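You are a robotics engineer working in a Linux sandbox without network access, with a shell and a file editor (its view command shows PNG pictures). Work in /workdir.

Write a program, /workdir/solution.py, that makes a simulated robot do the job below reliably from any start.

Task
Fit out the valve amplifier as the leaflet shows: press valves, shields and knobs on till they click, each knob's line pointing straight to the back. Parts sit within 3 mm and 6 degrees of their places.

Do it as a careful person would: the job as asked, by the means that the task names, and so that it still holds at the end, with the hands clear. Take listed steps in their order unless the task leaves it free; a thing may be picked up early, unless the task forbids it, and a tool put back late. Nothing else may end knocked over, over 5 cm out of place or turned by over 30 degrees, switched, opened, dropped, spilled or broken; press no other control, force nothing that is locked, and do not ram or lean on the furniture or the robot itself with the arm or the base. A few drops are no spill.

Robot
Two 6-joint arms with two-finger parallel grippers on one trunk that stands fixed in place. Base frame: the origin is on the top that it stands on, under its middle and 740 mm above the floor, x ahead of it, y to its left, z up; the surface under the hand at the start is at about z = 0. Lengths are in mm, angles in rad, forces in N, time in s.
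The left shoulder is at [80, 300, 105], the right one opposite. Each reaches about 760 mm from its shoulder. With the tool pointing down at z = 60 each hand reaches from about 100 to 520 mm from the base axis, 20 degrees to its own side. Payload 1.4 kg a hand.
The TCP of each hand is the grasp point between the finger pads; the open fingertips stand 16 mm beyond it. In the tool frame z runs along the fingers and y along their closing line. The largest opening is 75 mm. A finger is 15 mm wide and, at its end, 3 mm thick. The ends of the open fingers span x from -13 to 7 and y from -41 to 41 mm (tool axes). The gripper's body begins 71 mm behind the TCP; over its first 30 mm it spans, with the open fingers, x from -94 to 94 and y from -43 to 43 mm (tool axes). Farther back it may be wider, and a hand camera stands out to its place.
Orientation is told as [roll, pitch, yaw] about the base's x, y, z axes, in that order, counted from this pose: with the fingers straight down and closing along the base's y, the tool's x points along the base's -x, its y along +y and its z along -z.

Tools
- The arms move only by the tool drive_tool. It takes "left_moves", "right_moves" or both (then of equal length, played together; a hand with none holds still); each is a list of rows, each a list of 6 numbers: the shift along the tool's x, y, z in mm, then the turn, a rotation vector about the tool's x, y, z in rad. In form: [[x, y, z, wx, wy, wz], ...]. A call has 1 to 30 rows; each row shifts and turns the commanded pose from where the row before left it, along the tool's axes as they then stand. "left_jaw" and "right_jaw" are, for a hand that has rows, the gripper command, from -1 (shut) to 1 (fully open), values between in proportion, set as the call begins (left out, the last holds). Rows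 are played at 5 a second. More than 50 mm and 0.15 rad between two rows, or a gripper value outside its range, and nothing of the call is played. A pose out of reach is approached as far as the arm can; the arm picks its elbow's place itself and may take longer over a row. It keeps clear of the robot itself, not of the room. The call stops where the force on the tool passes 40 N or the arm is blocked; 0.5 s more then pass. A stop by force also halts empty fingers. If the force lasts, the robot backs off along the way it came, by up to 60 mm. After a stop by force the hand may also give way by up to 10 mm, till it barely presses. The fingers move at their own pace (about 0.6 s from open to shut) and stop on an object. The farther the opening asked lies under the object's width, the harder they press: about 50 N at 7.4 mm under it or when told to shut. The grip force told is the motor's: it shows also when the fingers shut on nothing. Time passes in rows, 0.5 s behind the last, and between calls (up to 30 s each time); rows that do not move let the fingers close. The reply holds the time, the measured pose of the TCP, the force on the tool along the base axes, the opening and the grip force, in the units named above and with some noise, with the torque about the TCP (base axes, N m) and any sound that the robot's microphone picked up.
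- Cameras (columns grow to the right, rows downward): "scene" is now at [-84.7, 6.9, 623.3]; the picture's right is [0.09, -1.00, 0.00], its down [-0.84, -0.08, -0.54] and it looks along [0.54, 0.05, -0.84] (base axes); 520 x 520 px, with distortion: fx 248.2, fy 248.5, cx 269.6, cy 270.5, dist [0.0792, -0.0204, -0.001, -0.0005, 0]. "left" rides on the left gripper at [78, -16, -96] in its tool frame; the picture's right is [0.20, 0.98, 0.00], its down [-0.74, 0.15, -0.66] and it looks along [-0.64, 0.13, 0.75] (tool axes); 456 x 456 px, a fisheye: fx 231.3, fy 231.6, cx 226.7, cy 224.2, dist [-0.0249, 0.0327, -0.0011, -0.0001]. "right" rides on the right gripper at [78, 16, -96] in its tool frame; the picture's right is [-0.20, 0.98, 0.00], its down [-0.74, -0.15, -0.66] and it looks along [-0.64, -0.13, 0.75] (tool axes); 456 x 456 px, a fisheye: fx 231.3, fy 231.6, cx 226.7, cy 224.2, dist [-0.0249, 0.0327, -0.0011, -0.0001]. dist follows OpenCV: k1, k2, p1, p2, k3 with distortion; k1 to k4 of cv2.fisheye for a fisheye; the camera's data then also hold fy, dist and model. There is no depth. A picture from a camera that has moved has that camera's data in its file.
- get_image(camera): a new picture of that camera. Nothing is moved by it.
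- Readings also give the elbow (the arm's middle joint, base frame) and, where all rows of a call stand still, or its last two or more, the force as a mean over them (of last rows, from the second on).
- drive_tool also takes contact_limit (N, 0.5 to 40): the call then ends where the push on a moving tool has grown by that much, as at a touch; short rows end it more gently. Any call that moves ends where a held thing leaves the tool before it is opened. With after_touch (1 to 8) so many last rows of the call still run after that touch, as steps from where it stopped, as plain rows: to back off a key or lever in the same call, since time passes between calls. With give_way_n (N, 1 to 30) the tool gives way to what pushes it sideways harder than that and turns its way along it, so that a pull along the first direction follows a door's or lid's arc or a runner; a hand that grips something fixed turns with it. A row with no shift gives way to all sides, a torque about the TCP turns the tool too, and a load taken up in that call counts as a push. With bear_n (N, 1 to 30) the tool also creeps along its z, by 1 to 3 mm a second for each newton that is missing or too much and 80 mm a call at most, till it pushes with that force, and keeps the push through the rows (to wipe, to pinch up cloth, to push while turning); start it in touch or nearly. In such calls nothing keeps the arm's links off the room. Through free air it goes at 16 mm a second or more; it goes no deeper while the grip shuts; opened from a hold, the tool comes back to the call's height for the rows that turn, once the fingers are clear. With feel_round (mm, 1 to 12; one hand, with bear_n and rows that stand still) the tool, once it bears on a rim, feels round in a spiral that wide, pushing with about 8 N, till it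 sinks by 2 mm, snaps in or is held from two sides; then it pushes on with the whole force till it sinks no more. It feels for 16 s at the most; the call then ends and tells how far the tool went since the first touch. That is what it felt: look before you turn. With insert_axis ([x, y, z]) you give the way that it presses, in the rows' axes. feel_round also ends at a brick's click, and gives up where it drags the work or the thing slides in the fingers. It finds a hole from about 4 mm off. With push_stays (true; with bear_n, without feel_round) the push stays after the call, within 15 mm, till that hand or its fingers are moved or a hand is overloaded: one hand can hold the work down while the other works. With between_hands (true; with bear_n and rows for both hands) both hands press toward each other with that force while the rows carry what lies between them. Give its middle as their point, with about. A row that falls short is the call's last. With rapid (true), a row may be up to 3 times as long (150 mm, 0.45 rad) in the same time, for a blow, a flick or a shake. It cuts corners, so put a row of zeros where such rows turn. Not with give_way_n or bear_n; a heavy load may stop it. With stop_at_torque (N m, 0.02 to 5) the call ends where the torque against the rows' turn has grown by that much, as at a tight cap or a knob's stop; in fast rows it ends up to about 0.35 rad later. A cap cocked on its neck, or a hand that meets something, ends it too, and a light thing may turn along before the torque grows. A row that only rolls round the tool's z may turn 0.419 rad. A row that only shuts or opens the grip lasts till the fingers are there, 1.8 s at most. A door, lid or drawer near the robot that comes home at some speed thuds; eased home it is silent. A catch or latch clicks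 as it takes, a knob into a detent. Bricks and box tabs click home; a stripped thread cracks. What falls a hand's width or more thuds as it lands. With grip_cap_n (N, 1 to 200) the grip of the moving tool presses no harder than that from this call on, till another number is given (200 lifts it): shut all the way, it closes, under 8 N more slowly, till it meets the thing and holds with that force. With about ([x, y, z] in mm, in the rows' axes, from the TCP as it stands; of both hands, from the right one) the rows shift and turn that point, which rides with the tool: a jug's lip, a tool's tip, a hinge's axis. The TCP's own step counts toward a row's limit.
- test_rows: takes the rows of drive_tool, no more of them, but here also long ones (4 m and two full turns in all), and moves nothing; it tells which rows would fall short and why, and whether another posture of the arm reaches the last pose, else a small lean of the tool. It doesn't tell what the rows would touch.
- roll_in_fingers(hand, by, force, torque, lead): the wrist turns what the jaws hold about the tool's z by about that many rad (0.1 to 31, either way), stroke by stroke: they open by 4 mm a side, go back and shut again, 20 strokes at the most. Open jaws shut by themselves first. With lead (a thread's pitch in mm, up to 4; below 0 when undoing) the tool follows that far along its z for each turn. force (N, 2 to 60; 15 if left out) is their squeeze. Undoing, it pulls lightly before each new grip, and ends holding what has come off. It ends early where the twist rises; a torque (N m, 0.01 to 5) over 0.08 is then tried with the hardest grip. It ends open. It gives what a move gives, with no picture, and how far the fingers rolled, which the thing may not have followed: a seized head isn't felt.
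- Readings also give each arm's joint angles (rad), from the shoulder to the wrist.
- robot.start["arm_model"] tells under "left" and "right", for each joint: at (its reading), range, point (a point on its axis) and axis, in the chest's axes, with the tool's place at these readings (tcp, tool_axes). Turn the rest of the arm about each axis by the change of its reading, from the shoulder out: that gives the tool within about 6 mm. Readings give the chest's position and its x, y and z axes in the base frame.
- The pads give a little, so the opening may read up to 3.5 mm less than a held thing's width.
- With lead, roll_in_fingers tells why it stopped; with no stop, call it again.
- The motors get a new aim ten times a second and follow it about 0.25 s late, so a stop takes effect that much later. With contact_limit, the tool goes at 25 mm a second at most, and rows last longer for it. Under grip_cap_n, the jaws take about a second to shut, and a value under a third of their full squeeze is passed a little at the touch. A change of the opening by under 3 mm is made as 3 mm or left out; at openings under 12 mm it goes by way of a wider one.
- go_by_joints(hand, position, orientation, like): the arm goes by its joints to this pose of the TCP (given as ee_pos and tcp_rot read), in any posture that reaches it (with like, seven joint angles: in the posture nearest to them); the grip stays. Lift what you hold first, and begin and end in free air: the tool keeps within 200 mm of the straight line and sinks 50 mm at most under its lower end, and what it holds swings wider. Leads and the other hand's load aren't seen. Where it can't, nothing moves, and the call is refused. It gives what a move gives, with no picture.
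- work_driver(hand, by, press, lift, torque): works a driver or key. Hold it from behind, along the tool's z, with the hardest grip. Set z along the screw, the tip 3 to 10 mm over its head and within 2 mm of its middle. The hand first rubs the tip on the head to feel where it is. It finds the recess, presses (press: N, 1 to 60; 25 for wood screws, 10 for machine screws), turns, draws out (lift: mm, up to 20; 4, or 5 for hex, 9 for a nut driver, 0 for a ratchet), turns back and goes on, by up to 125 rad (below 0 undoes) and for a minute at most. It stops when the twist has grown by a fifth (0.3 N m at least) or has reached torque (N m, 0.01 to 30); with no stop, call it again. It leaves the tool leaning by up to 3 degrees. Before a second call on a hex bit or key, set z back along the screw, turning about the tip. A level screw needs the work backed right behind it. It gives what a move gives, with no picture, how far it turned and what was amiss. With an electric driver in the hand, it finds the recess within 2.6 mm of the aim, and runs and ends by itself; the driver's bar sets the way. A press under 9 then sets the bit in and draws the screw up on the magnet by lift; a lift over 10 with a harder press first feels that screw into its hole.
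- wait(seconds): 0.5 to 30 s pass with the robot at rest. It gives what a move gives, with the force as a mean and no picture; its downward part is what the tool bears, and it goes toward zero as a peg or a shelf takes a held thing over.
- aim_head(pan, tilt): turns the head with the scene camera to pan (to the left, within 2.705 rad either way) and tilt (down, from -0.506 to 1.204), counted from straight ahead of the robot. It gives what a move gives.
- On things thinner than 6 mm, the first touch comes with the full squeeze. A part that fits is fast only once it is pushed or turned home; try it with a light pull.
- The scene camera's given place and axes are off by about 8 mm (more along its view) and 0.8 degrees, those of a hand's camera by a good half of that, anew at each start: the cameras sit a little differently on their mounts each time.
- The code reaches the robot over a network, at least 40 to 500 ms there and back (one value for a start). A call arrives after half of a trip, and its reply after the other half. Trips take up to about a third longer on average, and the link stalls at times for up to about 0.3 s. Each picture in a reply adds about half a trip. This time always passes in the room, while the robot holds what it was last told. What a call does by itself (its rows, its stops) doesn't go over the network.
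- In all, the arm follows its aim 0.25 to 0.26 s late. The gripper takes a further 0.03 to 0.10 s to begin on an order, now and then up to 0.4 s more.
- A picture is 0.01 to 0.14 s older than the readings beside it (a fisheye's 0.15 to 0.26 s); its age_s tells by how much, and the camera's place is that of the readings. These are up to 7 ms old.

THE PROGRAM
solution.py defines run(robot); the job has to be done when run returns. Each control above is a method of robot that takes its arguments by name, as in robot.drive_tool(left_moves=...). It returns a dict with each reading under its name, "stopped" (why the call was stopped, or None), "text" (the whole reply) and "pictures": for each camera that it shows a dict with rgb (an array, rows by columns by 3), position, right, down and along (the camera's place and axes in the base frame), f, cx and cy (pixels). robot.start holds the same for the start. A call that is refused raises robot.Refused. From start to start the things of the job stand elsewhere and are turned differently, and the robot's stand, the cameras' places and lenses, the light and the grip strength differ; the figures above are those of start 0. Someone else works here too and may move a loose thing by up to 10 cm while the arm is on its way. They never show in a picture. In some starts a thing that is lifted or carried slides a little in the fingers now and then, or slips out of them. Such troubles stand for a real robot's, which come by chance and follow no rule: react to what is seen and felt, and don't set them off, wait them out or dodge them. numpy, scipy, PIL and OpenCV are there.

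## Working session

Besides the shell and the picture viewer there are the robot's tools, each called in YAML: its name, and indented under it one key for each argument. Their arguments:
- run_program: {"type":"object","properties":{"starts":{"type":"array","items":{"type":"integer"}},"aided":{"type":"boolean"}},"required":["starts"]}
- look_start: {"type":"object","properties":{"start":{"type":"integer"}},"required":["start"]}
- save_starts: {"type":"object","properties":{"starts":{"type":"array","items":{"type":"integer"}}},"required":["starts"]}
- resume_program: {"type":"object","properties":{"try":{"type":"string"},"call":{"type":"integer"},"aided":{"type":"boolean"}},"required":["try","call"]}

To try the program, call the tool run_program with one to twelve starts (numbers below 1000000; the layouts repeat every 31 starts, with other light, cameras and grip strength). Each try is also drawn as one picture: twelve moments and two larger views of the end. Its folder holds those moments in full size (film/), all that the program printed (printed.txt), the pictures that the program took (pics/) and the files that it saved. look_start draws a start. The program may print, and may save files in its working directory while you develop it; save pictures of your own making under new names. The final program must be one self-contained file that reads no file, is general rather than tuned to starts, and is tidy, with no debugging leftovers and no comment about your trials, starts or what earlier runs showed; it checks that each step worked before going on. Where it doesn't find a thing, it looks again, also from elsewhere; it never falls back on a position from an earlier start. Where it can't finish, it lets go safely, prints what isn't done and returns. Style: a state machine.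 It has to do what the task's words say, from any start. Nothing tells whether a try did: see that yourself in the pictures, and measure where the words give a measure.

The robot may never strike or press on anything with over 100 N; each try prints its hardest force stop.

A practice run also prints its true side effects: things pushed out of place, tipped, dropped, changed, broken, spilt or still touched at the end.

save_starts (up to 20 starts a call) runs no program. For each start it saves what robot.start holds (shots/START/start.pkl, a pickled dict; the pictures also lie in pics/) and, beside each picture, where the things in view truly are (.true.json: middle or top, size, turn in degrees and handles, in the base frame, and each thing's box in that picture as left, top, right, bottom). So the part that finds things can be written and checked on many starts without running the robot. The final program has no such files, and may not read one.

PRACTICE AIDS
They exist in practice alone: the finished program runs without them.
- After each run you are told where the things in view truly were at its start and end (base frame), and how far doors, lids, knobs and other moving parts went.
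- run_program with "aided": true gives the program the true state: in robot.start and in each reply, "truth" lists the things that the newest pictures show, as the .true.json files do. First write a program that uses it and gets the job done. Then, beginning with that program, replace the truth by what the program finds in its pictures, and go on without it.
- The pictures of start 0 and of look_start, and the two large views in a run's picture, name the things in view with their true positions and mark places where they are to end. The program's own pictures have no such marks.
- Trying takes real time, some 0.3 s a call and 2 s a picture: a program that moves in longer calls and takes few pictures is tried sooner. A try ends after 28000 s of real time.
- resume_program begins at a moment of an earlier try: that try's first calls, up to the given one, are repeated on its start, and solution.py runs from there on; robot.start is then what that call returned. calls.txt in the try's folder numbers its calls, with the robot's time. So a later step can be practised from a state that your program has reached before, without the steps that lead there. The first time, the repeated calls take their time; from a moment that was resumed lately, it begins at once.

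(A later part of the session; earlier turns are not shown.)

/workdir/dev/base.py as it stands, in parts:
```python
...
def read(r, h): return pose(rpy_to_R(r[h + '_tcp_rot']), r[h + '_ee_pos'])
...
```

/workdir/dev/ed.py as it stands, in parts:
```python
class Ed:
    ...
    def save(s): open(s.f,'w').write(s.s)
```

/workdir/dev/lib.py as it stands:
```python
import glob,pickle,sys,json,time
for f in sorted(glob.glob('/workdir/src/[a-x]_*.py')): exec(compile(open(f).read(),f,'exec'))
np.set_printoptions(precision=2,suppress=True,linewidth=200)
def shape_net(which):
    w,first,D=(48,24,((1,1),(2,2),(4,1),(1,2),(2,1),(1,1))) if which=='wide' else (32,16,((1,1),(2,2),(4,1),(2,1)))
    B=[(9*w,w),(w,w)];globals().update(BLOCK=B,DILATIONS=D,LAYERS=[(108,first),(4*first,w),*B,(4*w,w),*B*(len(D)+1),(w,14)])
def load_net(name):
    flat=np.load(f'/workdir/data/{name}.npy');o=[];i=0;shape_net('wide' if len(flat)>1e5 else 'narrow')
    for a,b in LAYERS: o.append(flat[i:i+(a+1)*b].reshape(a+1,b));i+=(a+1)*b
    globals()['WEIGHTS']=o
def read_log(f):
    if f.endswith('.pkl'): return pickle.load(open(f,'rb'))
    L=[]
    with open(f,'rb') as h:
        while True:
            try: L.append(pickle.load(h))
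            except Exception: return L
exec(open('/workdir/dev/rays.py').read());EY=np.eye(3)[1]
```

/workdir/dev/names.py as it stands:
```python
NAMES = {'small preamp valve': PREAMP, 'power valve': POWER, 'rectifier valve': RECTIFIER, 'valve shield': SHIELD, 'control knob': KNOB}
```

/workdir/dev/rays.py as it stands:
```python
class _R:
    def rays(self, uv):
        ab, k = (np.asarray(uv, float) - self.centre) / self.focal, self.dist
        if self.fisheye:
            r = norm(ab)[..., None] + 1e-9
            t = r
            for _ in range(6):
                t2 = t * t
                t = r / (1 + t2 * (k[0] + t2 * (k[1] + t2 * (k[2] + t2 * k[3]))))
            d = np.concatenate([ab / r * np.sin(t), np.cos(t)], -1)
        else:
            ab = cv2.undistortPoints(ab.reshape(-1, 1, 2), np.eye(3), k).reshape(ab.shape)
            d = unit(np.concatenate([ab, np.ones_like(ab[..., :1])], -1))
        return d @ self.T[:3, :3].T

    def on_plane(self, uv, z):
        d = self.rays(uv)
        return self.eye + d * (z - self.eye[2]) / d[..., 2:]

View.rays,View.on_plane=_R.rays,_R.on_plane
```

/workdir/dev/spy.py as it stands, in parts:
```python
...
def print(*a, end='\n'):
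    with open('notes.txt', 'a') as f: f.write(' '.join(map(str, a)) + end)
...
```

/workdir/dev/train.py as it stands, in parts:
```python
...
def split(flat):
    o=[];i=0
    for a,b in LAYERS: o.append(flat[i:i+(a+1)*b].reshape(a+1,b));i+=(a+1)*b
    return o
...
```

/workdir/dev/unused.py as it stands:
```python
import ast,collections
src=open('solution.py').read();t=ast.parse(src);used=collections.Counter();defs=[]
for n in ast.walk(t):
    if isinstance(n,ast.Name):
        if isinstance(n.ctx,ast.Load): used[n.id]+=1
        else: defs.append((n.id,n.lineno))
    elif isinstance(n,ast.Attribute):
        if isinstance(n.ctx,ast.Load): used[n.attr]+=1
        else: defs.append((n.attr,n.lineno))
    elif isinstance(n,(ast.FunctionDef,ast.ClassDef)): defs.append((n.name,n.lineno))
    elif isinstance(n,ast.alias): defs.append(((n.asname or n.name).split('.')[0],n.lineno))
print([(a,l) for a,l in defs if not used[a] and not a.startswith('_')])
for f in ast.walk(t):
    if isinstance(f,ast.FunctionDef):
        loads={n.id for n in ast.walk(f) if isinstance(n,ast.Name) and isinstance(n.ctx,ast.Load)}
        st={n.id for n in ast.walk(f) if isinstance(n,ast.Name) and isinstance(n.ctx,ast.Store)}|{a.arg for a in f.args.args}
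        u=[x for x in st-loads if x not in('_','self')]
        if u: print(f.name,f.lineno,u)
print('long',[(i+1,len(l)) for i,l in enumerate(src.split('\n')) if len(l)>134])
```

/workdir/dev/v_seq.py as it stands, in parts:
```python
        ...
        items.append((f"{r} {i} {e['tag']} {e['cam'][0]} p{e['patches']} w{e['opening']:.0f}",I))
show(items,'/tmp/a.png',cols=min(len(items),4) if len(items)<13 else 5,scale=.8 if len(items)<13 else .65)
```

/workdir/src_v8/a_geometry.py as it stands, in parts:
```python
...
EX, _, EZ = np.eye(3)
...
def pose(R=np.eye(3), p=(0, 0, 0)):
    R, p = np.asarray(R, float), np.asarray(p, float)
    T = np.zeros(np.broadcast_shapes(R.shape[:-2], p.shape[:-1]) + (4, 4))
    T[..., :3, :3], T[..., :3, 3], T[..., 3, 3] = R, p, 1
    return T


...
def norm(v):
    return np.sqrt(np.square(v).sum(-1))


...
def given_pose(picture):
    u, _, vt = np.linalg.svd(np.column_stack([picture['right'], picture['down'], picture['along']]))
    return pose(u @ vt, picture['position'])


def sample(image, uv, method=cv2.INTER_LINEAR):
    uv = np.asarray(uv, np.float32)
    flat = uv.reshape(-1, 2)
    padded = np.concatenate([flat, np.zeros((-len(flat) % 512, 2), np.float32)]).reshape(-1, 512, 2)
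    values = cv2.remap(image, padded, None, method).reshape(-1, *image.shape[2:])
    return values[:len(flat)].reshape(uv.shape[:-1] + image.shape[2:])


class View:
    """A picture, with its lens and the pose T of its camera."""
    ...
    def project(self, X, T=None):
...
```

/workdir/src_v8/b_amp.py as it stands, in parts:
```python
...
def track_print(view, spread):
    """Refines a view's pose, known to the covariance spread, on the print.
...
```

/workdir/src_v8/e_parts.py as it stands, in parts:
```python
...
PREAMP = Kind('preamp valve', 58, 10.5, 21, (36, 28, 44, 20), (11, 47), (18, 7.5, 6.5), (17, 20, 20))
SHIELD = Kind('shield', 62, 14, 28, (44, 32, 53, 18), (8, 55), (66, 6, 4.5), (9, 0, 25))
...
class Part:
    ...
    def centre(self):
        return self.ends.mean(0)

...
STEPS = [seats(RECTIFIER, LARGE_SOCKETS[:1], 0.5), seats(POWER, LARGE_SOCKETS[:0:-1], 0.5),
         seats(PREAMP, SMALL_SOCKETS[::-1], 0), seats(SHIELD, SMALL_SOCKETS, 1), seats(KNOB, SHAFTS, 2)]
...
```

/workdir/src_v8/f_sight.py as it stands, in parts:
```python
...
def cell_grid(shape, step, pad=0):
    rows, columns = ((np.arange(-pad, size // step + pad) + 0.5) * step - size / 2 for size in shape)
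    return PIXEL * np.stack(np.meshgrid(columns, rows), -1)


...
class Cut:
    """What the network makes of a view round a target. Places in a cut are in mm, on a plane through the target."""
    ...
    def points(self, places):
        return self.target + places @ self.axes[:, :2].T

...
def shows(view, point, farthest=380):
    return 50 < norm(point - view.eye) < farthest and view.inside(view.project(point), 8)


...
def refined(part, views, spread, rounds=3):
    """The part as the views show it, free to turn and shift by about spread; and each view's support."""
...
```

run_program:
  starts: [249,252,253,254,255,256,259,260,261,262,263,264]
  aided: false

```text
start 249: the program ran to its end; ended at 2063 s after 965 calls; force stops 1, the hardest at 40 N; side effects: none; picture: runs/038_start249/film.png
truly, at the start (base frame, mm): small preamp valve middle [176.0, 492.0, 10.0], turned -69.0 degrees; small preamp valve middle [194.0, 372.0, 16.0], turned 179.0 degrees; small preamp valve middle [257.0, 283.0, 39.0], turned -90.0 degrees; valve shield middle [308.0, -168.0, 23.0], turned 128.0 degrees; valve shield middle [327.0, -245.0, 40.0], turned -90.0 degrees; valve shield middle [424.0, -330.0, 14.0], turned 140.0 degrees; power valve middle [327.0, 345.0, 53.0], turned -90.0 degrees; power valve middle [327.0, 283.0, 53.0], turned -90.0 degrees; rectifier valve middle [327.0, 407.0, 55.0], turned -90.0 degrees; control knob middle [249.0, -208.0, 18.0], turned 77.0 degrees; control knob middle [168.0, -281.0, 9.0], turned 158.0 degrees; control knob middle [244.0, -272.0, 18.0], turned -94.0 degrees; control knob middle [255.0, -314.0, 18.0], turned -90.0 degrees; red patch plug middle [444.0, -365.0, 7.0], turned -90.0 degrees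; valve board middle [285.0, 345.0, 11.0], turned -90.0 degrees; red patch plug middle [444.0, -405.0, 7.0], turned -90.0 degrees
truly, at the end (base frame, mm): valve shield middle [285.0, 50.0, 87.0], turned -147.0 degrees; valve shield middle [285.0, 105.0, 87.0], turned -75.0 degrees; valve shield middle [285.0, -5.0, 87.0], turned -118.0 degrees; power valve middle [341.0, -5.0, 98.0], turned 155.0 degrees; power valve middle [341.0, 50.0, 98.0], turned 167.0 degrees; rectifier valve middle [341.0, 105.0, 100.0], turned 123.0 degrees; control knob middle [225.0, 15.0, 66.0], turned -91.0 degrees; control knob middle [225.0, -55.0, 66.0], turned -90.0 degrees; control knob middle [225.0, 155.0, 66.0], turned -89.0 degrees; control knob middle [225.0, 85.0, 66.0], turned -89.0 degrees; blue patch lead middle [329.0, -455.0, 3.0]; red patch lead middle [330.0, -385.0, 3.0]; valve board middle [285.0, 345.0, 11.0], turned -90.0 degrees; blue patch plug middle [444.0, -475.0, 7.0], turned -90.0 degrees; blue patch plug middle [444.0, -435.0, 7.0], turned -90.0 degrees; red patch plug middle [444.0, -405.0, 7.0], turned -90.0 degrees
All valves, shields and knobs are fitted.

start 252: the program ran to its end; ended at 2277 s after 1142 calls; force stops 0; side effects: none; picture: runs/038_start252/film.png
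truly, at the start (base frame, mm): small preamp valve middle [250.0, 304.0, 39.0], turned -91.0 degrees; small preamp valve middle [248.0, 242.0, 39.0], turned -91.0 degrees; small preamp valve middle [210.0, 329.0, 19.0], turned 40.0 degrees; valve shield middle [312.0, -273.0, 23.0], turned -171.0 degrees; valve shield middle [440.0, -351.0, 14.0], turned -170.0 degrees; valve shield middle [327.0, -407.0, 40.0], turned -90.0 degrees; power valve middle [318.0, 241.0, 53.0], turned -91.0 degrees; power valve middle [316.0, 179.0, 53.0], turned -91.0 degrees; rectifier valve middle [319.0, 303.0, 55.0], turned -91.0 degrees; control knob middle [255.0, -276.0, 18.0], turned -90.0 degrees; control knob middle [255.0, -322.0, 18.0], turned -90.0 degrees; control knob middle [309.0, -321.0, 18.0], turned -101.0 degrees; control knob middle [197.0, -399.0, 15.0], turned 61.0 degrees; knob board middle [285.0, -345.0, 5.0], turned -90.0 degrees; valve board middle [276.0, 242.0, 11.0], turned -91.0 degrees; red patch plug middle [444.0, -465.0, 7.0], turned -90.0 degrees
truly, at the end (base frame, mm): small preamp valve middle [285.0, -105.0, 84.0], turned -152.0 degrees; small preamp valve middle [285.0, -50.0, 84.0], turned -95.0 degrees; small preamp valve middle [285.0, 5.0, 85.0], turned 92.0 degrees; valve shield middle [285.0, -105.0, 87.0], turned 175.0 degrees; valve shield middle [285.0, -50.0, 87.0], turned 115.0 degrees; valve shield middle [285.0, 5.0, 87.0], turned -91.0 degrees; power valve middle [341.0, -50.0, 98.0], turned -164.0 degrees; power valve middle [341.0, -105.0, 98.0], turned -170.0 degrees; rectifier valve middle [341.0, 5.0, 100.0], turned 139.0 degrees; control knob middle [225.0, 55.0, 66.0], turned -91.0 degrees; control knob middle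 [225.0, -85.0, 66.0], turned -90.0 degrees; control knob middle [225.0, -15.0, 66.0], turned -90.0 degrees; control knob middle [225.0, -155.0, 66.0], turned -89.0 degrees; red patch lead middle [329.0, -485.0, 3.0]; blue patch lead middle [329.0, -555.0, 3.0]; knob board middle [285.0, -345.0, 5.0], turned -90.0 degrees
A knob's line does not point to the back.
All valves, shields and knobs are fitted.

start 253: the program ran to its end; ended at 2157 s after 1069 calls; force stops 1, the hardest at 40 N; side effects: none; picture: runs/038_start253/film.png
truly, at the start (base frame, mm): small preamp valve middle [257.0, 307.0, 39.0], turned -90.0 degrees; small preamp valve middle [257.0, 245.0, 39.0], turned -90.0 degrees; small preamp valve middle [147.0, 256.0, 10.0], turned 0.0 degrees; valve shield middle [373.0, -300.0, 22.0], turned -3.0 degrees; valve shield middle [320.0, -329.0, 23.0], turned -40.0 degrees; valve shield middle [359.0, -407.0, 23.0], turned -37.0 degrees; power valve middle [327.0, 245.0, 53.0], turned -90.0 degrees; power valve middle [327.0, 183.0, 53.0], turned -90.0 degrees; rectifier valve middle [327.0, 307.0, 55.0], turned -90.0 degrees; control knob middle [278.0, -278.0, 18.0], turned -77.0 degrees; control knob middle [171.0, -377.0, 9.0], turned -80.0 degrees; control knob middle [255.0, -368.0, 18.0], turned -90.0 degrees; control knob middle [255.0, -414.0, 18.0], turned -90.0 degrees; valve board middle [285.0, 245.0, 11.0], turned -90.0 degrees; knob board middle [285.0, -345.0, 5.0], turned -90.0 degrees; red patch plug middle [444.0, -465.0, 7.0], turned -90.0 degrees
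truly, at the end (base frame, mm): valve shield middle [285.0, -50.0, 87.0], turned -107.0 degrees; valve shield middle [285.0, 5.0, 87.0], turned -174.0 degrees; valve shield middle [285.0, -105.0, 87.0], turned -157.0 degrees; power valve middle [340.0, -49.0, 98.0], turned -171.0 degrees; power valve middle [341.0, -105.0, 98.0], turned -162.0 degrees; rectifier valve middle [341.0, 5.0, 100.0], turned 123.0 degrees; control knob middle [225.0, -15.0, 66.0], turned -91.0 degrees; control knob middle [225.0, -155.0, 66.0], turned -90.0 degrees; control knob middle [225.0, 55.0, 66.0], turned -90.0 degrees; control knob middle [225.0, -85.0, 66.0], turned -90.0 degrees; red patch lead middle [329.0, -485.0, 3.0]; blue patch lead middle [329.0, -555.0, 3.0]; knob board middle [285.0, -345.0, 5.0], turned -90.0 degrees; red patch plug middle [444.0, -505.0, 7.0], turned -90.0 degrees; red patch plug middle [444.0, -465.0, 7.0], turned -90.0 degrees; blue patch plug middle [444.0, -535.0, 7.0], turned -90.0 degrees
All valves, shields and knobs are fitted.

start 254: the program ran to its end; ended at 2090 s after 1011 calls; force stops 0; side effects: none; picture: runs/038_start254/film.png
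truly, at the start (base frame, mm): small preamp valve middle [257.0, 307.0, 39.0], turned -90.0 degrees; small preamp valve middle [257.0, 245.0, 39.0], turned -90.0 degrees; small preamp valve middle [215.0, 293.0, 19.0], turned 25.0 degrees; valve shield middle [354.0, -303.0, 23.0], turned 42.0 degrees; valve shield middle [122.0, -520.0, 14.0], turned -134.0 degrees; valve shield middle [339.0, -411.0, 23.0], turned 62.0 degrees; power valve middle [327.0, 245.0, 53.0], turned -90.0 degrees; power valve middle [327.0, 183.0, 53.0], turned -90.0 degrees; rectifier valve middle [327.0, 307.0, 55.0], turned -90.0 degrees; control knob middle [252.0, -277.0, 18.0], turned -90.0 degrees; control knob middle [288.0, -324.0, 18.0], turned 152.0 degrees; control knob middle [212.0, -394.0, 18.0], turned -95.0 degrees; control knob middle [252.0, -415.0, 18.0], turned -90.0 degrees; valve board middle [285.0, 245.0, 11.0], turned -90.0 degrees; knob board middle [282.0, -346.0, 5.0], turned -90.0 degrees; red patch plug middle [444.0, -465.0, 7.0], turned -90.0 degrees
truly, at the end (base frame, mm): valve shield middle [285.0, -50.0, 87.0], turned 172.0 degrees; valve shield middle [285.0, 5.0, 87.0], turned -80.0 degrees; valve shield middle [285.0, -105.0, 87.0], turned -133.0 degrees; power valve middle [342.0, -105.0, 98.0], turned -65.0 degrees; power valve middle [341.0, -50.0, 98.0], turned 174.0 degrees; rectifier valve middle [341.0, 5.0, 100.0], turned 141.0 degrees; control knob middle [225.0, -85.0, 66.0], turned -90.0 degrees; control knob middle [225.0, -15.0, 66.0], turned -89.0 degrees; control knob middle [225.0, -155.0, 66.0], turned -89.0 degrees; control knob middle [225.0, 55.0, 66.0], turned -91.0 degrees; red patch lead middle [329.0, -485.0, 3.0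]; blue patch lead middle [329.0, -555.0, 3.0]; knob board middle [282.0, -346.0, 5.0], turned -90.0 degrees; red patch plug middle [444.0, -505.0, 7.0], turned -90.0 degrees; blue patch plug middle [444.0, -535.0, 7.0], turned -90.0 degrees; red patch plug middle [444.0, -465.0, 7.0], turned -90.0 degrees
All valves, shields and knobs are fitted.

start 255: the program ran to its end; ended at 1777 s after 953 calls; force stops 0; side effects: none; picture: runs/038_start255/film.png
truly, at the start (base frame, mm): small preamp valve middle [151.0, 333.0, 10.0], turned -4.0 degrees; small preamp valve middle [257.0, 245.0, 39.0], turned -90.0 degrees; small preamp valve middle [257.0, 183.0, 39.0], turned -90.0 degrees; valve shield middle [331.0, -314.0, 23.0], turned 40.0 degrees; valve shield middle [398.0, -257.0, 14.0], turned -6.0 degrees; valve shield middle [301.0, -426.0, 23.0], turned 20.0 degrees; power valve middle [327.0, 245.0, 53.0], turned -90.0 degrees; power valve middle [327.0, 183.0, 53.0], turned -90.0 degrees; rectifier valve middle [327.0, 307.0, 55.0], turned -90.0 degrees; control knob middle [255.0, -276.0, 18.0], turned -90.0 degrees; control knob middle [241.0, -412.0, 18.0], turned -13.0 degrees; control knob middle [305.0, -379.0, 18.0], turned -80.0 degrees; valve board middle [285.0, 245.0, 11.0], turned -90.0 degrees; knob board middle [285.0, -345.0, 5.0], turned -90.0 degrees; red patch plug middle [444.0, -465.0, 7.0], turned -90.0 degrees; red patch lead middle [329.0, -485.0, 3.0]
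truly, at the end (base frame, mm): valve shield middle [285.0, -105.0, 87.0], turned -156.0 degrees; valve shield middle [285.0, -50.0, 87.0], turned 97.0 degrees; valve shield middle [285.0, 5.0, 87.0], turned -178.0 degrees; power valve middle [341.0, -105.0, 98.0], turned -62.0 degrees; power valve middle [341.0, -50.0, 98.0], turned 172.0 degrees; rectifier valve middle [341.0, 5.0, 100.0], turned 148.0 degrees; control knob middle [225.0, -155.0, 66.0], turned -90.0 degrees; control knob middle [225.0, -15.0, 66.0], turned -89.0 degrees; control knob middle [225.0, -85.0, 66.0], turned -91.0 degrees; control knob middle [225.0, 55.0, 66.0], turned -90.0 degrees; red patch lead middle [329.0, -485.0, 3.0]; blue patch lead middle [329.0, -555.0, 3.0]; knob board middle [284.0, -342.0, 5.0], turned -90.0 degrees; red patch plug middle [444.0, -505.0, 7.0], turned -90.0 degrees; blue patch plug middle [444.0, -535.0, 7.0], turned -90.0 degrees; red patch plug middle [444.0, -465.0, 7.0], turned -90.0 degrees
All valves, shields and knobs are fitted.

start 256: the program ran to its end; ended at 2607 s after 1430 calls; force stops 0; side effects: none; picture: runs/038_start256/film.png
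truly, at the start (base frame, mm): small preamp valve middle [157.0, 316.0, 10.0], turned 32.0 degrees; small preamp valve middle [257.0, 245.0, 39.0], turned -90.0 degrees; small preamp valve middle [190.0, 292.0, 15.0], turned 131.0 degrees; valve shield middle [317.0, -262.0, 23.0], turned 158.0 degrees; valve shield middle [277.0, -432.0, 23.0], turned 50.0 degrees; valve shield middle [377.0, -318.0, 21.0], turned -2.0 degrees; power valve middle [327.0, 245.0, 53.0], turned -90.0 degrees; power valve middle [327.0, 183.0, 53.0], turned -90.0 degrees; rectifier valve middle [327.0, 307.0, 55.0], turned -90.0 degrees; control knob middle [255.0, -276.0, 18.0], turned -90.0 degrees; control knob middle [308.0, -334.0, 18.0], turned 117.0 degrees; valve board middle [285.0, 245.0, 11.0], turned -90.0 degrees; knob board middle [285.0, -345.0, 5.0], turned -90.0 degrees; red patch plug middle [444.0, -465.0, 7.0], turned -90.0 degrees; red patch lead middle [329.0, -485.0, 3.0]; red patch plug middle [444.0, -505.0, 7.0], turned -90.0 degrees
truly, at the end (base frame, mm): valve shield middle [285.0, 5.0, 87.0], turned -164.0 degrees; valve shield middle [285.0, -50.0, 87.0], turned 169.0 degrees; valve shield middle [285.0, -105.0, 87.0], turned -64.0 degrees; power valve middle [341.0, -50.0, 98.0], turned 175.0 degrees; power valve middle [341.0, -105.0, 98.0], turned -173.0 degrees; rectifier valve middle [341.0, 5.0, 100.0], turned 153.0 degrees; control knob middle [225.0, -85.0, 66.0], turned -92.0 degrees; control knob middle [225.0, -155.0, 66.0], turned -90.0 degrees; control knob middle [225.0, 55.0, 66.0], turned -90.0 degrees; control knob middle [225.0, -15.0, 66.0], turned -89.0 degrees; red patch lead middle [329.0, -485.0, 3.0]; blue patch lead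 middle [329.0, -555.0, 3.0]; knob board middle [285.0, -345.0, 5.0], turned -90.0 degrees; red patch plug middle [444.0, -505.0, 7.0], turned -90.0 degrees; blue patch plug middle [444.0, -535.0, 7.0], turned -90.0 degrees; red patch plug middle [444.0, -465.0, 7.0], turned -90.0 degrees
Setback in pick: the left arm does not get that far
A knob's line does not point to the back.
All valves, shields and knobs are fitted.

start 259: the program ran to its end; ended at 2141 s after 1062 calls; force stops 0; side effects: none; picture: runs/038_start259/film.png
truly, at the start (base frame, mm): small preamp valve middle [176.0, 425.0, 10.0], turned -173.0 degrees; small preamp valve middle [260.0, 338.0, 39.0], turned -91.0 degrees; small preamp valve middle [259.0, 276.0, 39.0], turned -91.0 degrees; valve shield middle [326.0, -156.0, 23.0], turned 128.0 degrees; valve shield middle [349.0, -254.0, 23.0], turned -116.0 degrees; valve shield middle [373.0, -310.0, 21.0], turned -57.0 degrees; power valve middle [330.0, 337.0, 53.0], turned -91.0 degrees; power valve middle [329.0, 275.0, 53.0], turned -91.0 degrees; rectifier valve middle [332.0, 399.0, 55.0], turned -91.0 degrees; control knob middle [255.0, -176.0, 18.0], turned -90.0 degrees; control knob middle [274.0, -238.0, 18.0], turned 85.0 degrees; control knob middle [179.0, -311.0, 9.0], turned 123.0 degrees; control knob middle [255.0, -314.0, 18.0], turned -90.0 degrees; red patch plug middle [444.0, -365.0, 7.0], turned -90.0 degrees; valve board middle [288.0, 338.0, 11.0], turned -91.0 degrees; red patch plug middle [444.0, -405.0, 7.0], turned -90.0 degrees
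truly, at the end (base frame, mm): valve shield middle [285.0, 50.0, 87.0], turned -69.0 degrees; valve shield middle [285.0, -5.0, 87.0], turned 177.0 degrees; valve shield middle [285.0, 105.0, 87.0], turned -133.0 degrees; power valve middle [341.0, 50.0, 98.0], turned 164.0 degrees; power valve middle [341.0, -5.0, 98.0], turned 101.0 degrees; rectifier valve middle [341.0, 106.0, 100.0], turned 104.0 degrees; control knob middle [225.0, -55.0, 66.0], turned -91.0 degrees; control knob middle [225.0, 155.0, 66.0], turned -91.0 degrees; control knob middle [225.0, 15.0, 66.0], turned -89.0 degrees; control knob middle [225.0, 85.0, 66.0], turned -90.0 degrees; blue patch lead middle [329.0, -455.0, 3.0]; valve board middle [289.0, 337.0, 11.0], turned -91.0 degrees; red patch lead middle [329.0, -385.0, 3.0]; blue patch plug middle [444.0, -475.0, 7.0], turned -90.0 degrees; blue patch plug middle [444.0, -435.0, 7.0], turned -90.0 degrees; red patch plug middle [444.0, -405.0, 7.0], turned -90.0 degrees
All valves, shields and knobs are fitted.

start 260: the program ran to its end; ended at 1905 s after 1021 calls; force stops 0; side effects: none; picture: runs/038_start260/film.png
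truly, at the start (base frame, mm): small preamp valve middle [257.0, 407.0, 39.0], turned -90.0 degrees; small preamp valve middle [150.0, 324.0, 10.0], turned -129.0 degrees; small preamp valve middle [257.0, 283.0, 39.0], turned -90.0 degrees; valve shield middle [357.0, -152.0, 23.0], turned 52.0 degrees; valve shield middle [327.0, -245.0, 40.0], turned -90.0 degrees; valve shield middle [327.0, -307.0, 40.0], turned -90.0 degrees; power valve middle [327.0, 345.0, 53.0], turned -90.0 degrees; power valve middle [327.0, 283.0, 53.0], turned -90.0 degrees; rectifier valve middle [327.0, 407.0, 55.0], turned -90.0 degrees; control knob middle [255.0, -176.0, 18.0], turned -90.0 degrees; control knob middle [166.0, -283.0, 9.0], turned 35.0 degrees; control knob middle [222.0, -272.0, 18.0], turned -170.0 degrees; control knob middle [274.0, -267.0, 18.0], turned 70.0 degrees; red patch plug middle [444.0, -365.0, 7.0], turned -90.0 degrees; valve board middle [285.0, 345.0, 11.0], turned -90.0 degrees; red patch plug middle [444.0, -405.0, 7.0], turned -90.0 degrees
truly, at the end (base frame, mm): valve shield middle [285.0, -5.0, 87.0], turned 145.0 degrees; valve shield middle [285.0, 50.0, 87.0], turned -80.0 degrees; valve shield middle [285.0, 105.0, 87.0], turned -74.0 degrees; power valve middle [341.0, -6.0, 98.0], turned 177.0 degrees; power valve middle [341.0, 50.0, 98.0], turned 165.0 degrees; rectifier valve middle [341.0, 105.0, 100.0], turned 115.0 degrees; control knob middle [225.0, 155.0, 66.0], turned -88.0 degrees; control knob middle [225.0, 85.0, 66.0], turned -89.0 degrees; control knob middle [225.0, 15.0, 66.0], turned -91.0 degrees; control knob middle [225.0, -55.0, 66.0], turned -90.0 degrees; blue patch lead middle [329.0, -455.0, 3.0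]; red patch lead middle [329.0, -385.0, 3.0]; valve board middle [285.0, 345.0, 11.0], turned -90.0 degrees; blue patch plug middle [444.0, -475.0, 7.0], turned -90.0 degrees; blue patch plug middle [444.0, -435.0, 7.0], turned -90.0 degrees; red patch plug middle [444.0, -405.0, 7.0], turned -90.0 degrees
All valves, shields and knobs are fitted.

start 261: the program ran to its end; ended at 1729 s after 954 calls; force stops 0; side effects: none; picture: runs/038_start261/film.png
truly, at the start (base frame, mm): small preamp valve middle [251.0, 338.0, 39.0], turned -88.0 degrees; small preamp valve middle [253.0, 276.0, 39.0], turned -88.0 degrees; valve shield middle [327.0, -183.0, 40.0], turned -90.0 degrees; valve shield middle [327.0, -245.0, 40.0], turned -90.0 degrees; valve shield middle [327.0, -307.0, 40.0], turned -90.0 degrees; power valve middle [321.0, 340.0, 53.0], turned -88.0 degrees; power valve middle [323.0, 278.0, 53.0], turned -88.0 degrees; rectifier valve middle [319.0, 402.0, 55.0], turned -88.0 degrees; control knob middle [269.0, -192.0, 18.0], turned 75.0 degrees; control knob middle [173.0, -266.0, 9.0], turned -42.0 degrees; control knob middle [255.0, -268.0, 18.0], turned -90.0 degrees; control knob middle [255.0, -314.0, 18.0], turned -90.0 degrees; red patch plug middle [444.0, -365.0, 7.0], turned -90.0 degrees; red patch plug middle [444.0, -405.0, 7.0], turned -90.0 degrees; red patch lead middle [329.0, -385.0, 3.0]; valve board middle [279.0, 339.0, 11.0], turned -88.0 degrees
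truly, at the end (base frame, mm): small preamp valve middle [286.0, 105.0, 86.0], turned -154.0 degrees; small preamp valve middle [285.0, 50.0, 84.0], turned 122.0 degrees; valve shield middle [285.0, -5.0, 87.0], turned -83.0 degrees; valve shield middle [285.0, 50.0, 87.0], turned -90.0 degrees; valve shield middle [285.0, 105.0, 87.0], turned -70.0 degrees; power valve middle [341.0, -5.0, 98.0], turned 177.0 degrees; power valve middle [341.0, 50.0, 98.0], turned 173.0 degrees; rectifier valve middle [341.0, 105.0, 100.0], turned 118.0 degrees; control knob middle [225.0, 85.0, 66.0], turned -90.0 degrees; control knob middle [225.0, -55.0, 66.0], turned -90.0 degrees; control knob middle [225.0, 155.0, 66.0], turned -90.0 degrees; control knob middle [225.0, 15.0, 66.0], turned -91.0 degrees; blue patch lead middle [329.0, -455.0, 3.0]; red patch lead middle [329.0, -385.0, 3.0]; valve board middle [280.0, 339.0, 11.0], turned -88.0 degrees; blue patch plug middle [444.0, -475.0, 7.0], turned -90.0 degrees
All valves, shields and knobs are fitted.

start 262: the program ran to its end; ended at 1910 s after 1035 calls; force stops 1, the hardest at 40 N; side effects: none; picture: runs/038_start262/film.png
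truly, at the start (base frame, mm): small preamp valve middle [257.0, 307.0, 39.0], turned -90.0 degrees; small preamp valve middle [257.0, 245.0, 39.0], turned -90.0 degrees; small preamp valve middle [257.0, 183.0, 39.0], turned -90.0 degrees; valve shield middle [327.0, -283.0, 40.0], turned -90.0 degrees; valve shield middle [321.0, -334.0, 23.0], turned 47.0 degrees; valve shield middle [350.0, -390.0, 23.0], turned -75.0 degrees; power valve middle [327.0, 245.0, 53.0], turned -90.0 degrees; power valve middle [327.0, 183.0, 53.0], turned -90.0 degrees; rectifier valve middle [327.0, 307.0, 55.0], turned -90.0 degrees; control knob middle [255.0, -276.0, 18.0], turned -90.0 degrees; control knob middle [255.0, -322.0, 18.0], turned -90.0 degrees; control knob middle [254.0, -393.0, 18.0], turned -19.0 degrees; control knob middle [172.0, -380.0, 9.0], turned 166.0 degrees; valve board middle [285.0, 245.0, 11.0], turned -90.0 degrees; knob board middle [285.0, -345.0, 5.0], turned -90.0 degrees; red patch plug middle [444.0, -465.0, 7.0], turned -90.0 degrees
truly, at the end (base frame, mm): valve shield middle [285.0, 5.0, 87.0], turned -146.0 degrees; valve shield middle [285.0, -105.0, 87.0], turned -179.0 degrees; valve shield middle [285.0, -50.0, 87.0], turned 168.0 degrees; power valve middle [341.0, -105.0, 98.0], turned 143.0 degrees; power valve middle [341.0, -50.0, 98.0], turned 174.0 degrees; rectifier valve middle [341.0, 5.0, 100.0], turned 142.0 degrees; control knob middle [225.0, -15.0, 66.0], turned -90.0 degrees; control knob middle [225.0, 55.0, 66.0], turned -90.0 degrees; control knob middle [225.0, -85.0, 66.0], turned -90.0 degrees; control knob middle [225.0, -155.0, 66.0], turned -90.0 degrees; red patch lead middle [329.0, -485.0, 3.0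]; blue patch lead middle [329.0, -555.0, 3.0]; knob board middle [285.0, -345.0, 5.0], turned -90.0 degrees; red patch plug middle [444.0, -505.0, 7.0], turned -90.0 degrees; red patch plug middle [444.0, -465.0, 7.0], turned -90.0 degrees; blue patch plug middle [444.0, -535.0, 7.0], turned -90.0 degrees
A knob's line does not point to the back.
All valves, shields and knobs are fitted.

start 263: the program ran to its end; ended at 2038 s after 1060 calls; force stops 0; side effects: none; picture: runs/038_start263/film.png
truly, at the start (base frame, mm): small preamp valve middle [257.0, 357.0, 39.0], turned -90.0 degrees; small preamp valve middle [257.0, 295.0, 39.0], turned -90.0 degrees; valve shield middle [412.0, -364.0, 14.0], turned -2.0 degrees; valve shield middle [354.0, -292.0, 23.0], turned -44.0 degrees; valve shield middle [327.0, -357.0, 40.0], turned -90.0 degrees; power valve middle [327.0, 295.0, 53.0], turned -90.0 degrees; power valve middle [327.0, 233.0, 53.0], turned -90.0 degrees; rectifier valve middle [327.0, 357.0, 55.0], turned -90.0 degrees; control knob middle [255.0, -226.0, 18.0], turned -90.0 degrees; control knob middle [255.0, -272.0, 18.0], turned -90.0 degrees; control knob middle [197.0, -365.0, 15.0], turned -146.0 degrees; control knob middle [303.0, -289.0, 18.0], turned 118.0 degrees; valve board middle [285.0, 295.0, 11.0], turned -90.0 degrees; knob board middle [285.0, -295.0, 5.0], turned -90.0 degrees; red patch plug middle [444.0, -415.0, 7.0], turned -90.0 degrees; red patch lead middle [329.0, -435.0, 3.0]
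truly, at the end (base frame, mm): small preamp valve middle [285.0, -55.0, 84.0], turned -89.0 degrees; small preamp valve middle [285.0, 0.0, 84.0], turned -108.0 degrees; small preamp valve middle [285.0, 55.0, 84.0], turned -116.0 degrees; valve shield middle [285.0, 0.0, 87.0], turned -43.0 degrees; valve shield middle [285.0, -55.0, 87.0], turned -156.0 degrees; valve shield middle [285.0, 55.0, 87.0], turned -72.0 degrees; power valve middle [341.0, -55.0, 98.0], turned 119.0 degrees; power valve middle [341.0, 1.0, 98.0], turned -179.0 degrees; rectifier valve middle [341.0, 55.0, 100.0], turned 128.0 degrees; control knob middle [225.0, 35.0, 66.0], turned -89.0 degrees; control knob middle [225.0, 105.0, 66.0], turned -90.0 degrees; control knob middle [225.0, -105.0, 66.0], turned -89.0 degrees; control knob middle [225.0, -35.0, 66.0], turned -90.0 degrees; blue patch lead middle [329.0, -505.0, 3.0]; red patch lead middle [329.0, -435.0, 3.0]; valve board middle [285.0, 295.0, 11.0], turned -90.0 degrees
All valves, shields and knobs are fitted.

start 264: the program ran to its end; ended at 2313 s after 1217 calls; force stops 0; side effects: none; picture: runs/038_start264/film.png
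truly, at the start (base frame, mm): small preamp valve middle [259.0, 350.0, 39.0], turned -91.0 degrees; small preamp valve middle [258.0, 288.0, 39.0], turned -91.0 degrees; small preamp valve middle [257.0, 226.0, 39.0], turned -91.0 degrees; valve shield middle [375.0, -194.0, 18.0], turned 63.0 degrees; valve shield middle [355.0, -334.0, 23.0], turned 68.0 degrees; valve shield middle [329.0, -385.0, 23.0], turned 177.0 degrees; power valve middle [328.0, 287.0, 53.0], turned -91.0 degrees; power valve middle [327.0, 225.0, 53.0], turned -91.0 degrees; rectifier valve middle [329.0, 349.0, 55.0], turned -91.0 degrees; control knob middle [255.0, -226.0, 18.0], turned -90.0 degrees; control knob middle [312.0, -236.0, 18.0], turned 60.0 degrees; control knob middle [217.0, -346.0, 18.0], turned -128.0 degrees; control knob middle [278.0, -362.0, 18.0], turned 90.0 degrees; valve board middle [286.0, 288.0, 11.0], turned -91.0 degrees; knob board middle [285.0, -295.0, 5.0], turned -90.0 degrees; red patch plug middle [444.0, -415.0, 7.0], turned -90.0 degrees
truly, at the end (base frame, mm): small preamp valve middle [286.0, -55.0, 85.0], turned -100.0 degrees; valve shield middle [285.0, -55.0, 87.0], turned 123.0 degrees; valve shield middle [285.0, 55.0, 87.0], turned 155.0 degrees; valve shield middle [285.0, 0.0, 87.0], turned -99.0 degrees; power valve middle [341.0, -55.0, 98.0], turned 157.0 degrees; power valve middle [341.0, 0.0, 98.0], turned 175.0 degrees; rectifier valve middle [341.0, 55.0, 100.0], turned 173.0 degrees; control knob middle [225.0, 35.0, 66.0], turned -92.0 degrees; control knob middle [225.0, -35.0, 66.0], turned -90.0 degrees; control knob middle [225.0, -105.0, 66.0], turned -90.0 degrees; control knob middle [225.0, 105.0, 66.0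], turned -89.0 degrees; blue patch lead middle [329.0, -505.0, 3.0]; red patch lead middle [329.0, -435.0, 3.0]; blue patch plug middle [444.0, -485.0, 7.0], turned -90.0 degrees; blue patch plug middle [444.0, -525.0, 7.0], turned -90.0 degrees; knob board middle [285.0, -295.0, 5.0], turned -90.0 degrees
A shield is not where it was.
All valves, shields and knobs are fitted.
```

```bash
cd /workdir && cat > dev/t_pre.py <<'EOF'
exec(open('dev/lib.py').read());exec(open('dev/names.py').read())
rows=[]
for f in sorted(glob.glob('data/03*_*.log')):
    L=read_log(f)
    for s in STEPS[2]:
        H=[(i,e['tag'],(e['held'] or [''])[0][:3],np.array(t['centre'])-e['amp']-s.centre,t['tilt']) for i,e in enumerate(L) for t in e['truth'] if NAMES.get(t['name']) is PREAMP and norm(np.array(t['centre'])-e['amp']-s.centre)<7]
        sh=[i for i,e in enumerate(L) for t in e['truth'] if NAMES.get(t['name']) is SHIELD and norm((np.array(t['centre'])-e['amp']-s.centre)[:2])<4 and t['centre'][2]<89]
        A=[h for h in H if h[2]!='pre' and (not sh or h[0]<sh[0]-8)];B=[h for h in H if sh and h[0]>sh[0]+2]
        rows.append((f[5:-4],int(s.centre[1]),A[-1][3:] if A else None,B[-1][3:] if B else None))
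pickle.dump(rows,open('/tmp/pre.pkl','wb'))
for k,name in((2,'before shield'),(3,'under shield')):
    R=np.array([[norm(r[k][0][:2]),r[k][0][2],norm(r[k][0]),r[k][1]] for r in rows if r[k] is not None]);print(name,len(R),'of',len(rows));print(np.percentile(R,[0,50,90,97,100],axis=0))
for r in rows:
    if any(x is not None and (norm(x[0])>1.5 or x[1]>3) for x in r[2:]): print(r)
EOF
python3 dev/t_pre.py
```

```text
before shield 108 of 108
[[0.   0.   0.   0.  ]
 [0.   0.   0.   1.  ]
 [1.   0.   1.   2.  ]
 [1.33 0.   1.33 3.  ]
 [2.   1.   2.24 5.  ]]
under shield 108 of 108
[[0.   0.   0.   0.  ]
 [0.   0.   0.   0.5 ]
 [1.   0.   1.   1.  ]
 [1.   0.   1.   2.  ]
 [1.   1.   1.41 2.  ]]
('032_start162', 55, (array([2., 0., 1.]), 4), (array([0., 0., 0.]), 1))
('033_start192', 55, (array([2., 0., 1.]), 5), (array([1., 0., 1.]), 2))
('033_start194', 55, (array([-2.,  0.,  1.]), 4), (array([0., 0., 1.]), 1))
```

```bash
cd /workdir && cat runs/03[236]_start*/notes.txt | grep -a ' preamp ' | grep -a 'SNAP' | sed 's/.* \([lr][0-9]*@-*[0-9]*\) seat/\1/' | awk '{print}' | grep -a 't[0-9]*/[3-9]$\|-1\.0\] t' | cut -c1-200; echo; cat runs/03[236]_start*/notes.txt | grep -a ' preamp ' | grep -ao 'SNAP [0-9]*' | sort | uniq -c; ls runs/038_start261/pics | wc -l; ls runs/038_start261/pics | sed -n '200,204p'; ls runs/038_start261/film
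```

```text
l6@15 | al [1.8 1.1 -0.1] t1/4 SNAP 21 => [1.0 0.0 0.0] t0/3
l12@52 (shift 5 line_up) | al [0.1 -0.1 1.6] t1/4 SNAP 17 => [-2.0 0.0 -1.0] t0/4
l15@60 (shift 6 line_up) | al [0.4 0.3 2.1] t2/3 SNAP 17 => [-1.0 0.0 0.0] t0/3
l38@52 (shift 5 line_up) | al [-0.7 0.3 1.0] t1/3 SNAP 20 => [-1.0 -1.0 0.0] t0/3
l7@15 | al [2.3 0.6 -1.0] t1/2 SNAP 17 => [0.0 0.0 0.0] t0/1
l7@30 | al [0.2 -0.4 0.4] t2/2 SNAP 21 => [-1.0 0.0 0.0] t0/3
l14@52 (shift 5 line_up) | al [0.1 0.1 1.1] t1/4 SNAP 17 => [-1.0 0.0 0.0] t0/3
l17@56 (shift 5 line_up) | al [-1.0 -0.2 0.6] t1/4 SNAP 17 => [-2.0 0.0 -1.0] t0/5
l13@56 (shift 10 line_up) | al [-0.8 0.1 0.3] t1/5 SNAP 17 => [-2.0 0.0 0.0] t0/4
l25@68 (shift 4 line_up) | al [1.0 -0.3 0.8] t1/6 SNAP 20 => [2.0 0.0 -1.0] t0/4
l14@52 (shift 5 line_up) | al [-0.8 -0.3 0.6] t1/3 SNAP 21 => [-1.0 0.0 0.0] t0/3

     68 SNAP 17
      7 SNAP 20
     32 SNAP 21
542
382_right.png
390_left.json
390_left.png
391_right.json
391_right.png
00_0s.png
01_63s.png
02_99s.png
03_176s.png
04_280s.png
05_406s.png
06_627s.png
07_826s.png
08_1020s.png
09_1263s.png
10_1476s.png
11_1729s.png
```

```bash
cd /workdir && cat > dev/t_unaided.py <<'EOF'
# measures the preamp seats in the pictures of an unaided run
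exec(open('dev/lib.py').read());from PIL import Image
run,amp=sys.argv[1],np.array([float(sys.argv[2]),float(sys.argv[3]),0]);times={int(l.split()[0]):l.split()[1] for l in open(run+'/calls.txt')}
seat=STEPS[2][int(sys.argv[4])];a,b=int(sys.argv[5]),int(sys.argv[6]);tiles=[]
for f in sorted(glob.glob(run+'/pics/*.json'),key=lambda f:int(f.split('/')[-1].split('_')[0])):
    n=int(f.split('/')[-1].split('_')[0])
    if not a<=n<=b or 'scene' in f: continue
    p=json.load(open(f));p['rgb']=np.array(Image.open(f[:-4]+'png').convert('RGB'));v=View(p,pose(p=-amp)@given_pose(p))
    if not shows(v,seat.centre,330): continue
    T,k,_=track_print(v,np.diag([.06**2]*3+[15**2]*3))
    if k<6: continue
    v.T=T;v.doubt=.4;part,s=refined(seat,[v],(4,4,.01,.3,.3,5))
    print(n,times.get(n),f[-9:-5],k,(part.centre-seat.centre).round(1),s,end=' | ')
    c=Cut(v,seat.centre,EZ,(144,80));im=sample(v.rgb,v.project(c.points(cell_grid((288,160),1)/2.2)));cv2.putText(im,str(n),(2,14),0,.5,(255,255,0));tiles.append(im)
tiles=tiles[::len(tiles)//24+1];tiles+=[0*tiles[0]]*(-len(tiles)%8)
Image.fromarray(np.vstack([np.hstack(tiles[i:i+8]) for i in range(0,len(tiles),8)])).save('/tmp/a.png')
EOF
cat runs/038_start261/pics/390_left.json | head -c 500; echo; python3 dev/t_unaided.py runs/038_start261 285 50 2 380 720
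```

```text
{"position": [335.4, 156.3, 195.7], "right": [0.9953, 0.047, -0.0853], "down": [0.0973, -0.4977, 0.8618], "along": [-0.002, -0.8661, -0.4999], "f": 231.3, "cx": 226.7, "cy": 224.2, "fy": 231.6, "dist": [-0.0249, 0.0327, -0.0011, -0.0001], "model": "fisheye", "age_s": 0.188}
381 733.2 left 16 [0. 0. 0.] [0.] | 382 739.5 ight 18 [ 0.1  0.  13.4] [0.08] | 390 759.2 left 18 [0. 0. 0.] [0.] | 391 759.3 ight 18 [-0.  0.  0.] [0.01] | 396 762.6 left 13 [-0.  0.  0.] [0.] | 397 764.1 ight 18 [-0.  0.  0.] [0.01] | 404 775.7 left 18 [0. 0. 0.] [0.] | 405 776.0 ight 18 [-0.  0.  0.] [0.] | 412 791.4 left 11 [-0.  -0.   1.7] [0.08] | 434 839.3 left 26 [0. 0. 0.] [0.01] | 438 841.3 left 25 [0. 0. 0.] [0.02] | 442 846.7 left 25 [0. 0. 0.] [0.01] | 451 863.4 left 25 [0. 0. 0.] [0.01] | 459 879.5 left 6 [-0.  -0.   0.1] [0.05] | 465 898.9 left 9 [0. 0. 0.] [] | 479 932.9 left 18 [-0. -0.  0.] [0.] | 480 935.4 ight 19 [0.  0.  1.2] [0.07] | 484 940.8 left 17 [0. 0. 0.] [0.] | 485 942.0 ight 18 [ 0. -0.  0.] [0.01] | 487 942.4 left 16 [0. 0. 0.] [0.] | 488 943.9 ight 18 [0. 0. 0.] [0.01] | 496 953.4 left 20 [0. 0. 0.] [0.] | 497 953.5 ight 18 [0.  0.  0.1] [0.03] | 529 1006.0 left 17 [-0.1  0.3 26.7] [0.72] | 530 1009.6 ight 12 [-0.5 -0.2 30.4] [0.2] | 537 1020.5 left 17 [ 0.   0.1 12.2] [0.9] | 538 1023.1 ight 11 [-0.3 -0.1 13.9] [0.78] | 548 1043.8 left 16 [ 0.   0.1 13.5] [0.93] | 549 1043.9 ight 10 [-0.1 -0.  14.7] [0.84] | 553 1054.3 left 17 [ 0.  -0.3 14.4] [0.85] | 554 1055.5 ight 9 [-0.1 -0.1 15. ] [0.83] | 560 1061.6 ight 8 [0.2 0.1 2.2] [0.81] | 566 1067.1 left 20 [ 0.  -0.2  0.6] [0.75] | 567 1068.9 ight 9 [0.3 0.1 0.5] [0.88] | 597 1125.7 ight 24 [ 0.1 -0.4  0.4] [0.5] | 598 1129.5 left 15 [ 0.7 -0.   3.4] [0.29] | 602 1138.2 ight 23 [ 0.1 -0.5  5.2] [0.5] | 603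 1140.7 left 15 [ 0.7 -0.   3.3] [0.31] | 610 1151.5 ight 19 [ 0.  -0.  -1.3] [0.25] | 611 1152.7 left 13 [-0.  -0.   0.9] [0.35] | 617 1169.4 ight 20 [0. 0. 0.] [0.01] | 618 1170.6 left 14 [-0.  -0.   0.6] [0.08] | 635 1190.4 ight 20 [0. 0. 0.] [0.] | 636 1192.0 left 14 [ 0. -0.  0.] [0.01] | 642 1206.7 ight 24 [0. 0. 0.] [0.] | 643 1207.9 left 13 [ 0. -0.  0.] [0.01] | 670 1254.1 ight 25 [0. 0. 0.] [0.] | 671 1256.9 left 21 [ 0. -0.  0.] [0.] | 674 1263.0 ight 23 [0. 0. 0.] [0.] | 675 1269.7 left 21 [ 0. -0.  0.] [0.] | 680 1285.4 ight 24 [0. 0. 0.] [0.] | 681 1287.0 left 21 [ 0. -0.  0.] [0.] | 685 1291.7 ight 26 [0. 0. 0.] [0.] | 686 1291.8 left 21 [ 0. -0.  0.] [0.] | 689 1295.5 ight 23 [0. 0. 0.] [0.] | 690 1298.1 left 22 [ 0. -0.  0.] [0.] | 703 1315.8 ight 23 [0. 0. 0.] [0.] | 704 1316.2 left 21 [ 0. -0.  0.] [0.] | 710 1332.1 ight 24 [0. 0. 0.] [0.] | 711 1332.4 left 21 [ 0. -0.  0.] [0.] | 
```

```bash
cd /workdir && ls runs | tail -30 && cmp solution.py runs/038_start264/solution.py && echo same && wc solution.py && python3 dev/unused.py
```

```text
036_start235
036_start236
036_start237
036_start238
036_start239
036_start240
037_start241
037_start242
037_start243
037_start244
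037_start245
037_start246
037_start247
037_start248
037_start250
037_start251
037_start257
037_start258
038_start249
038_start252
038_start253
038_start254
038_start255
038_start256
038_start259
038_start260
038_start261
038_start262
038_start263
038_start264
same
  3455  14932 282783 solution.py
[]
long []
```

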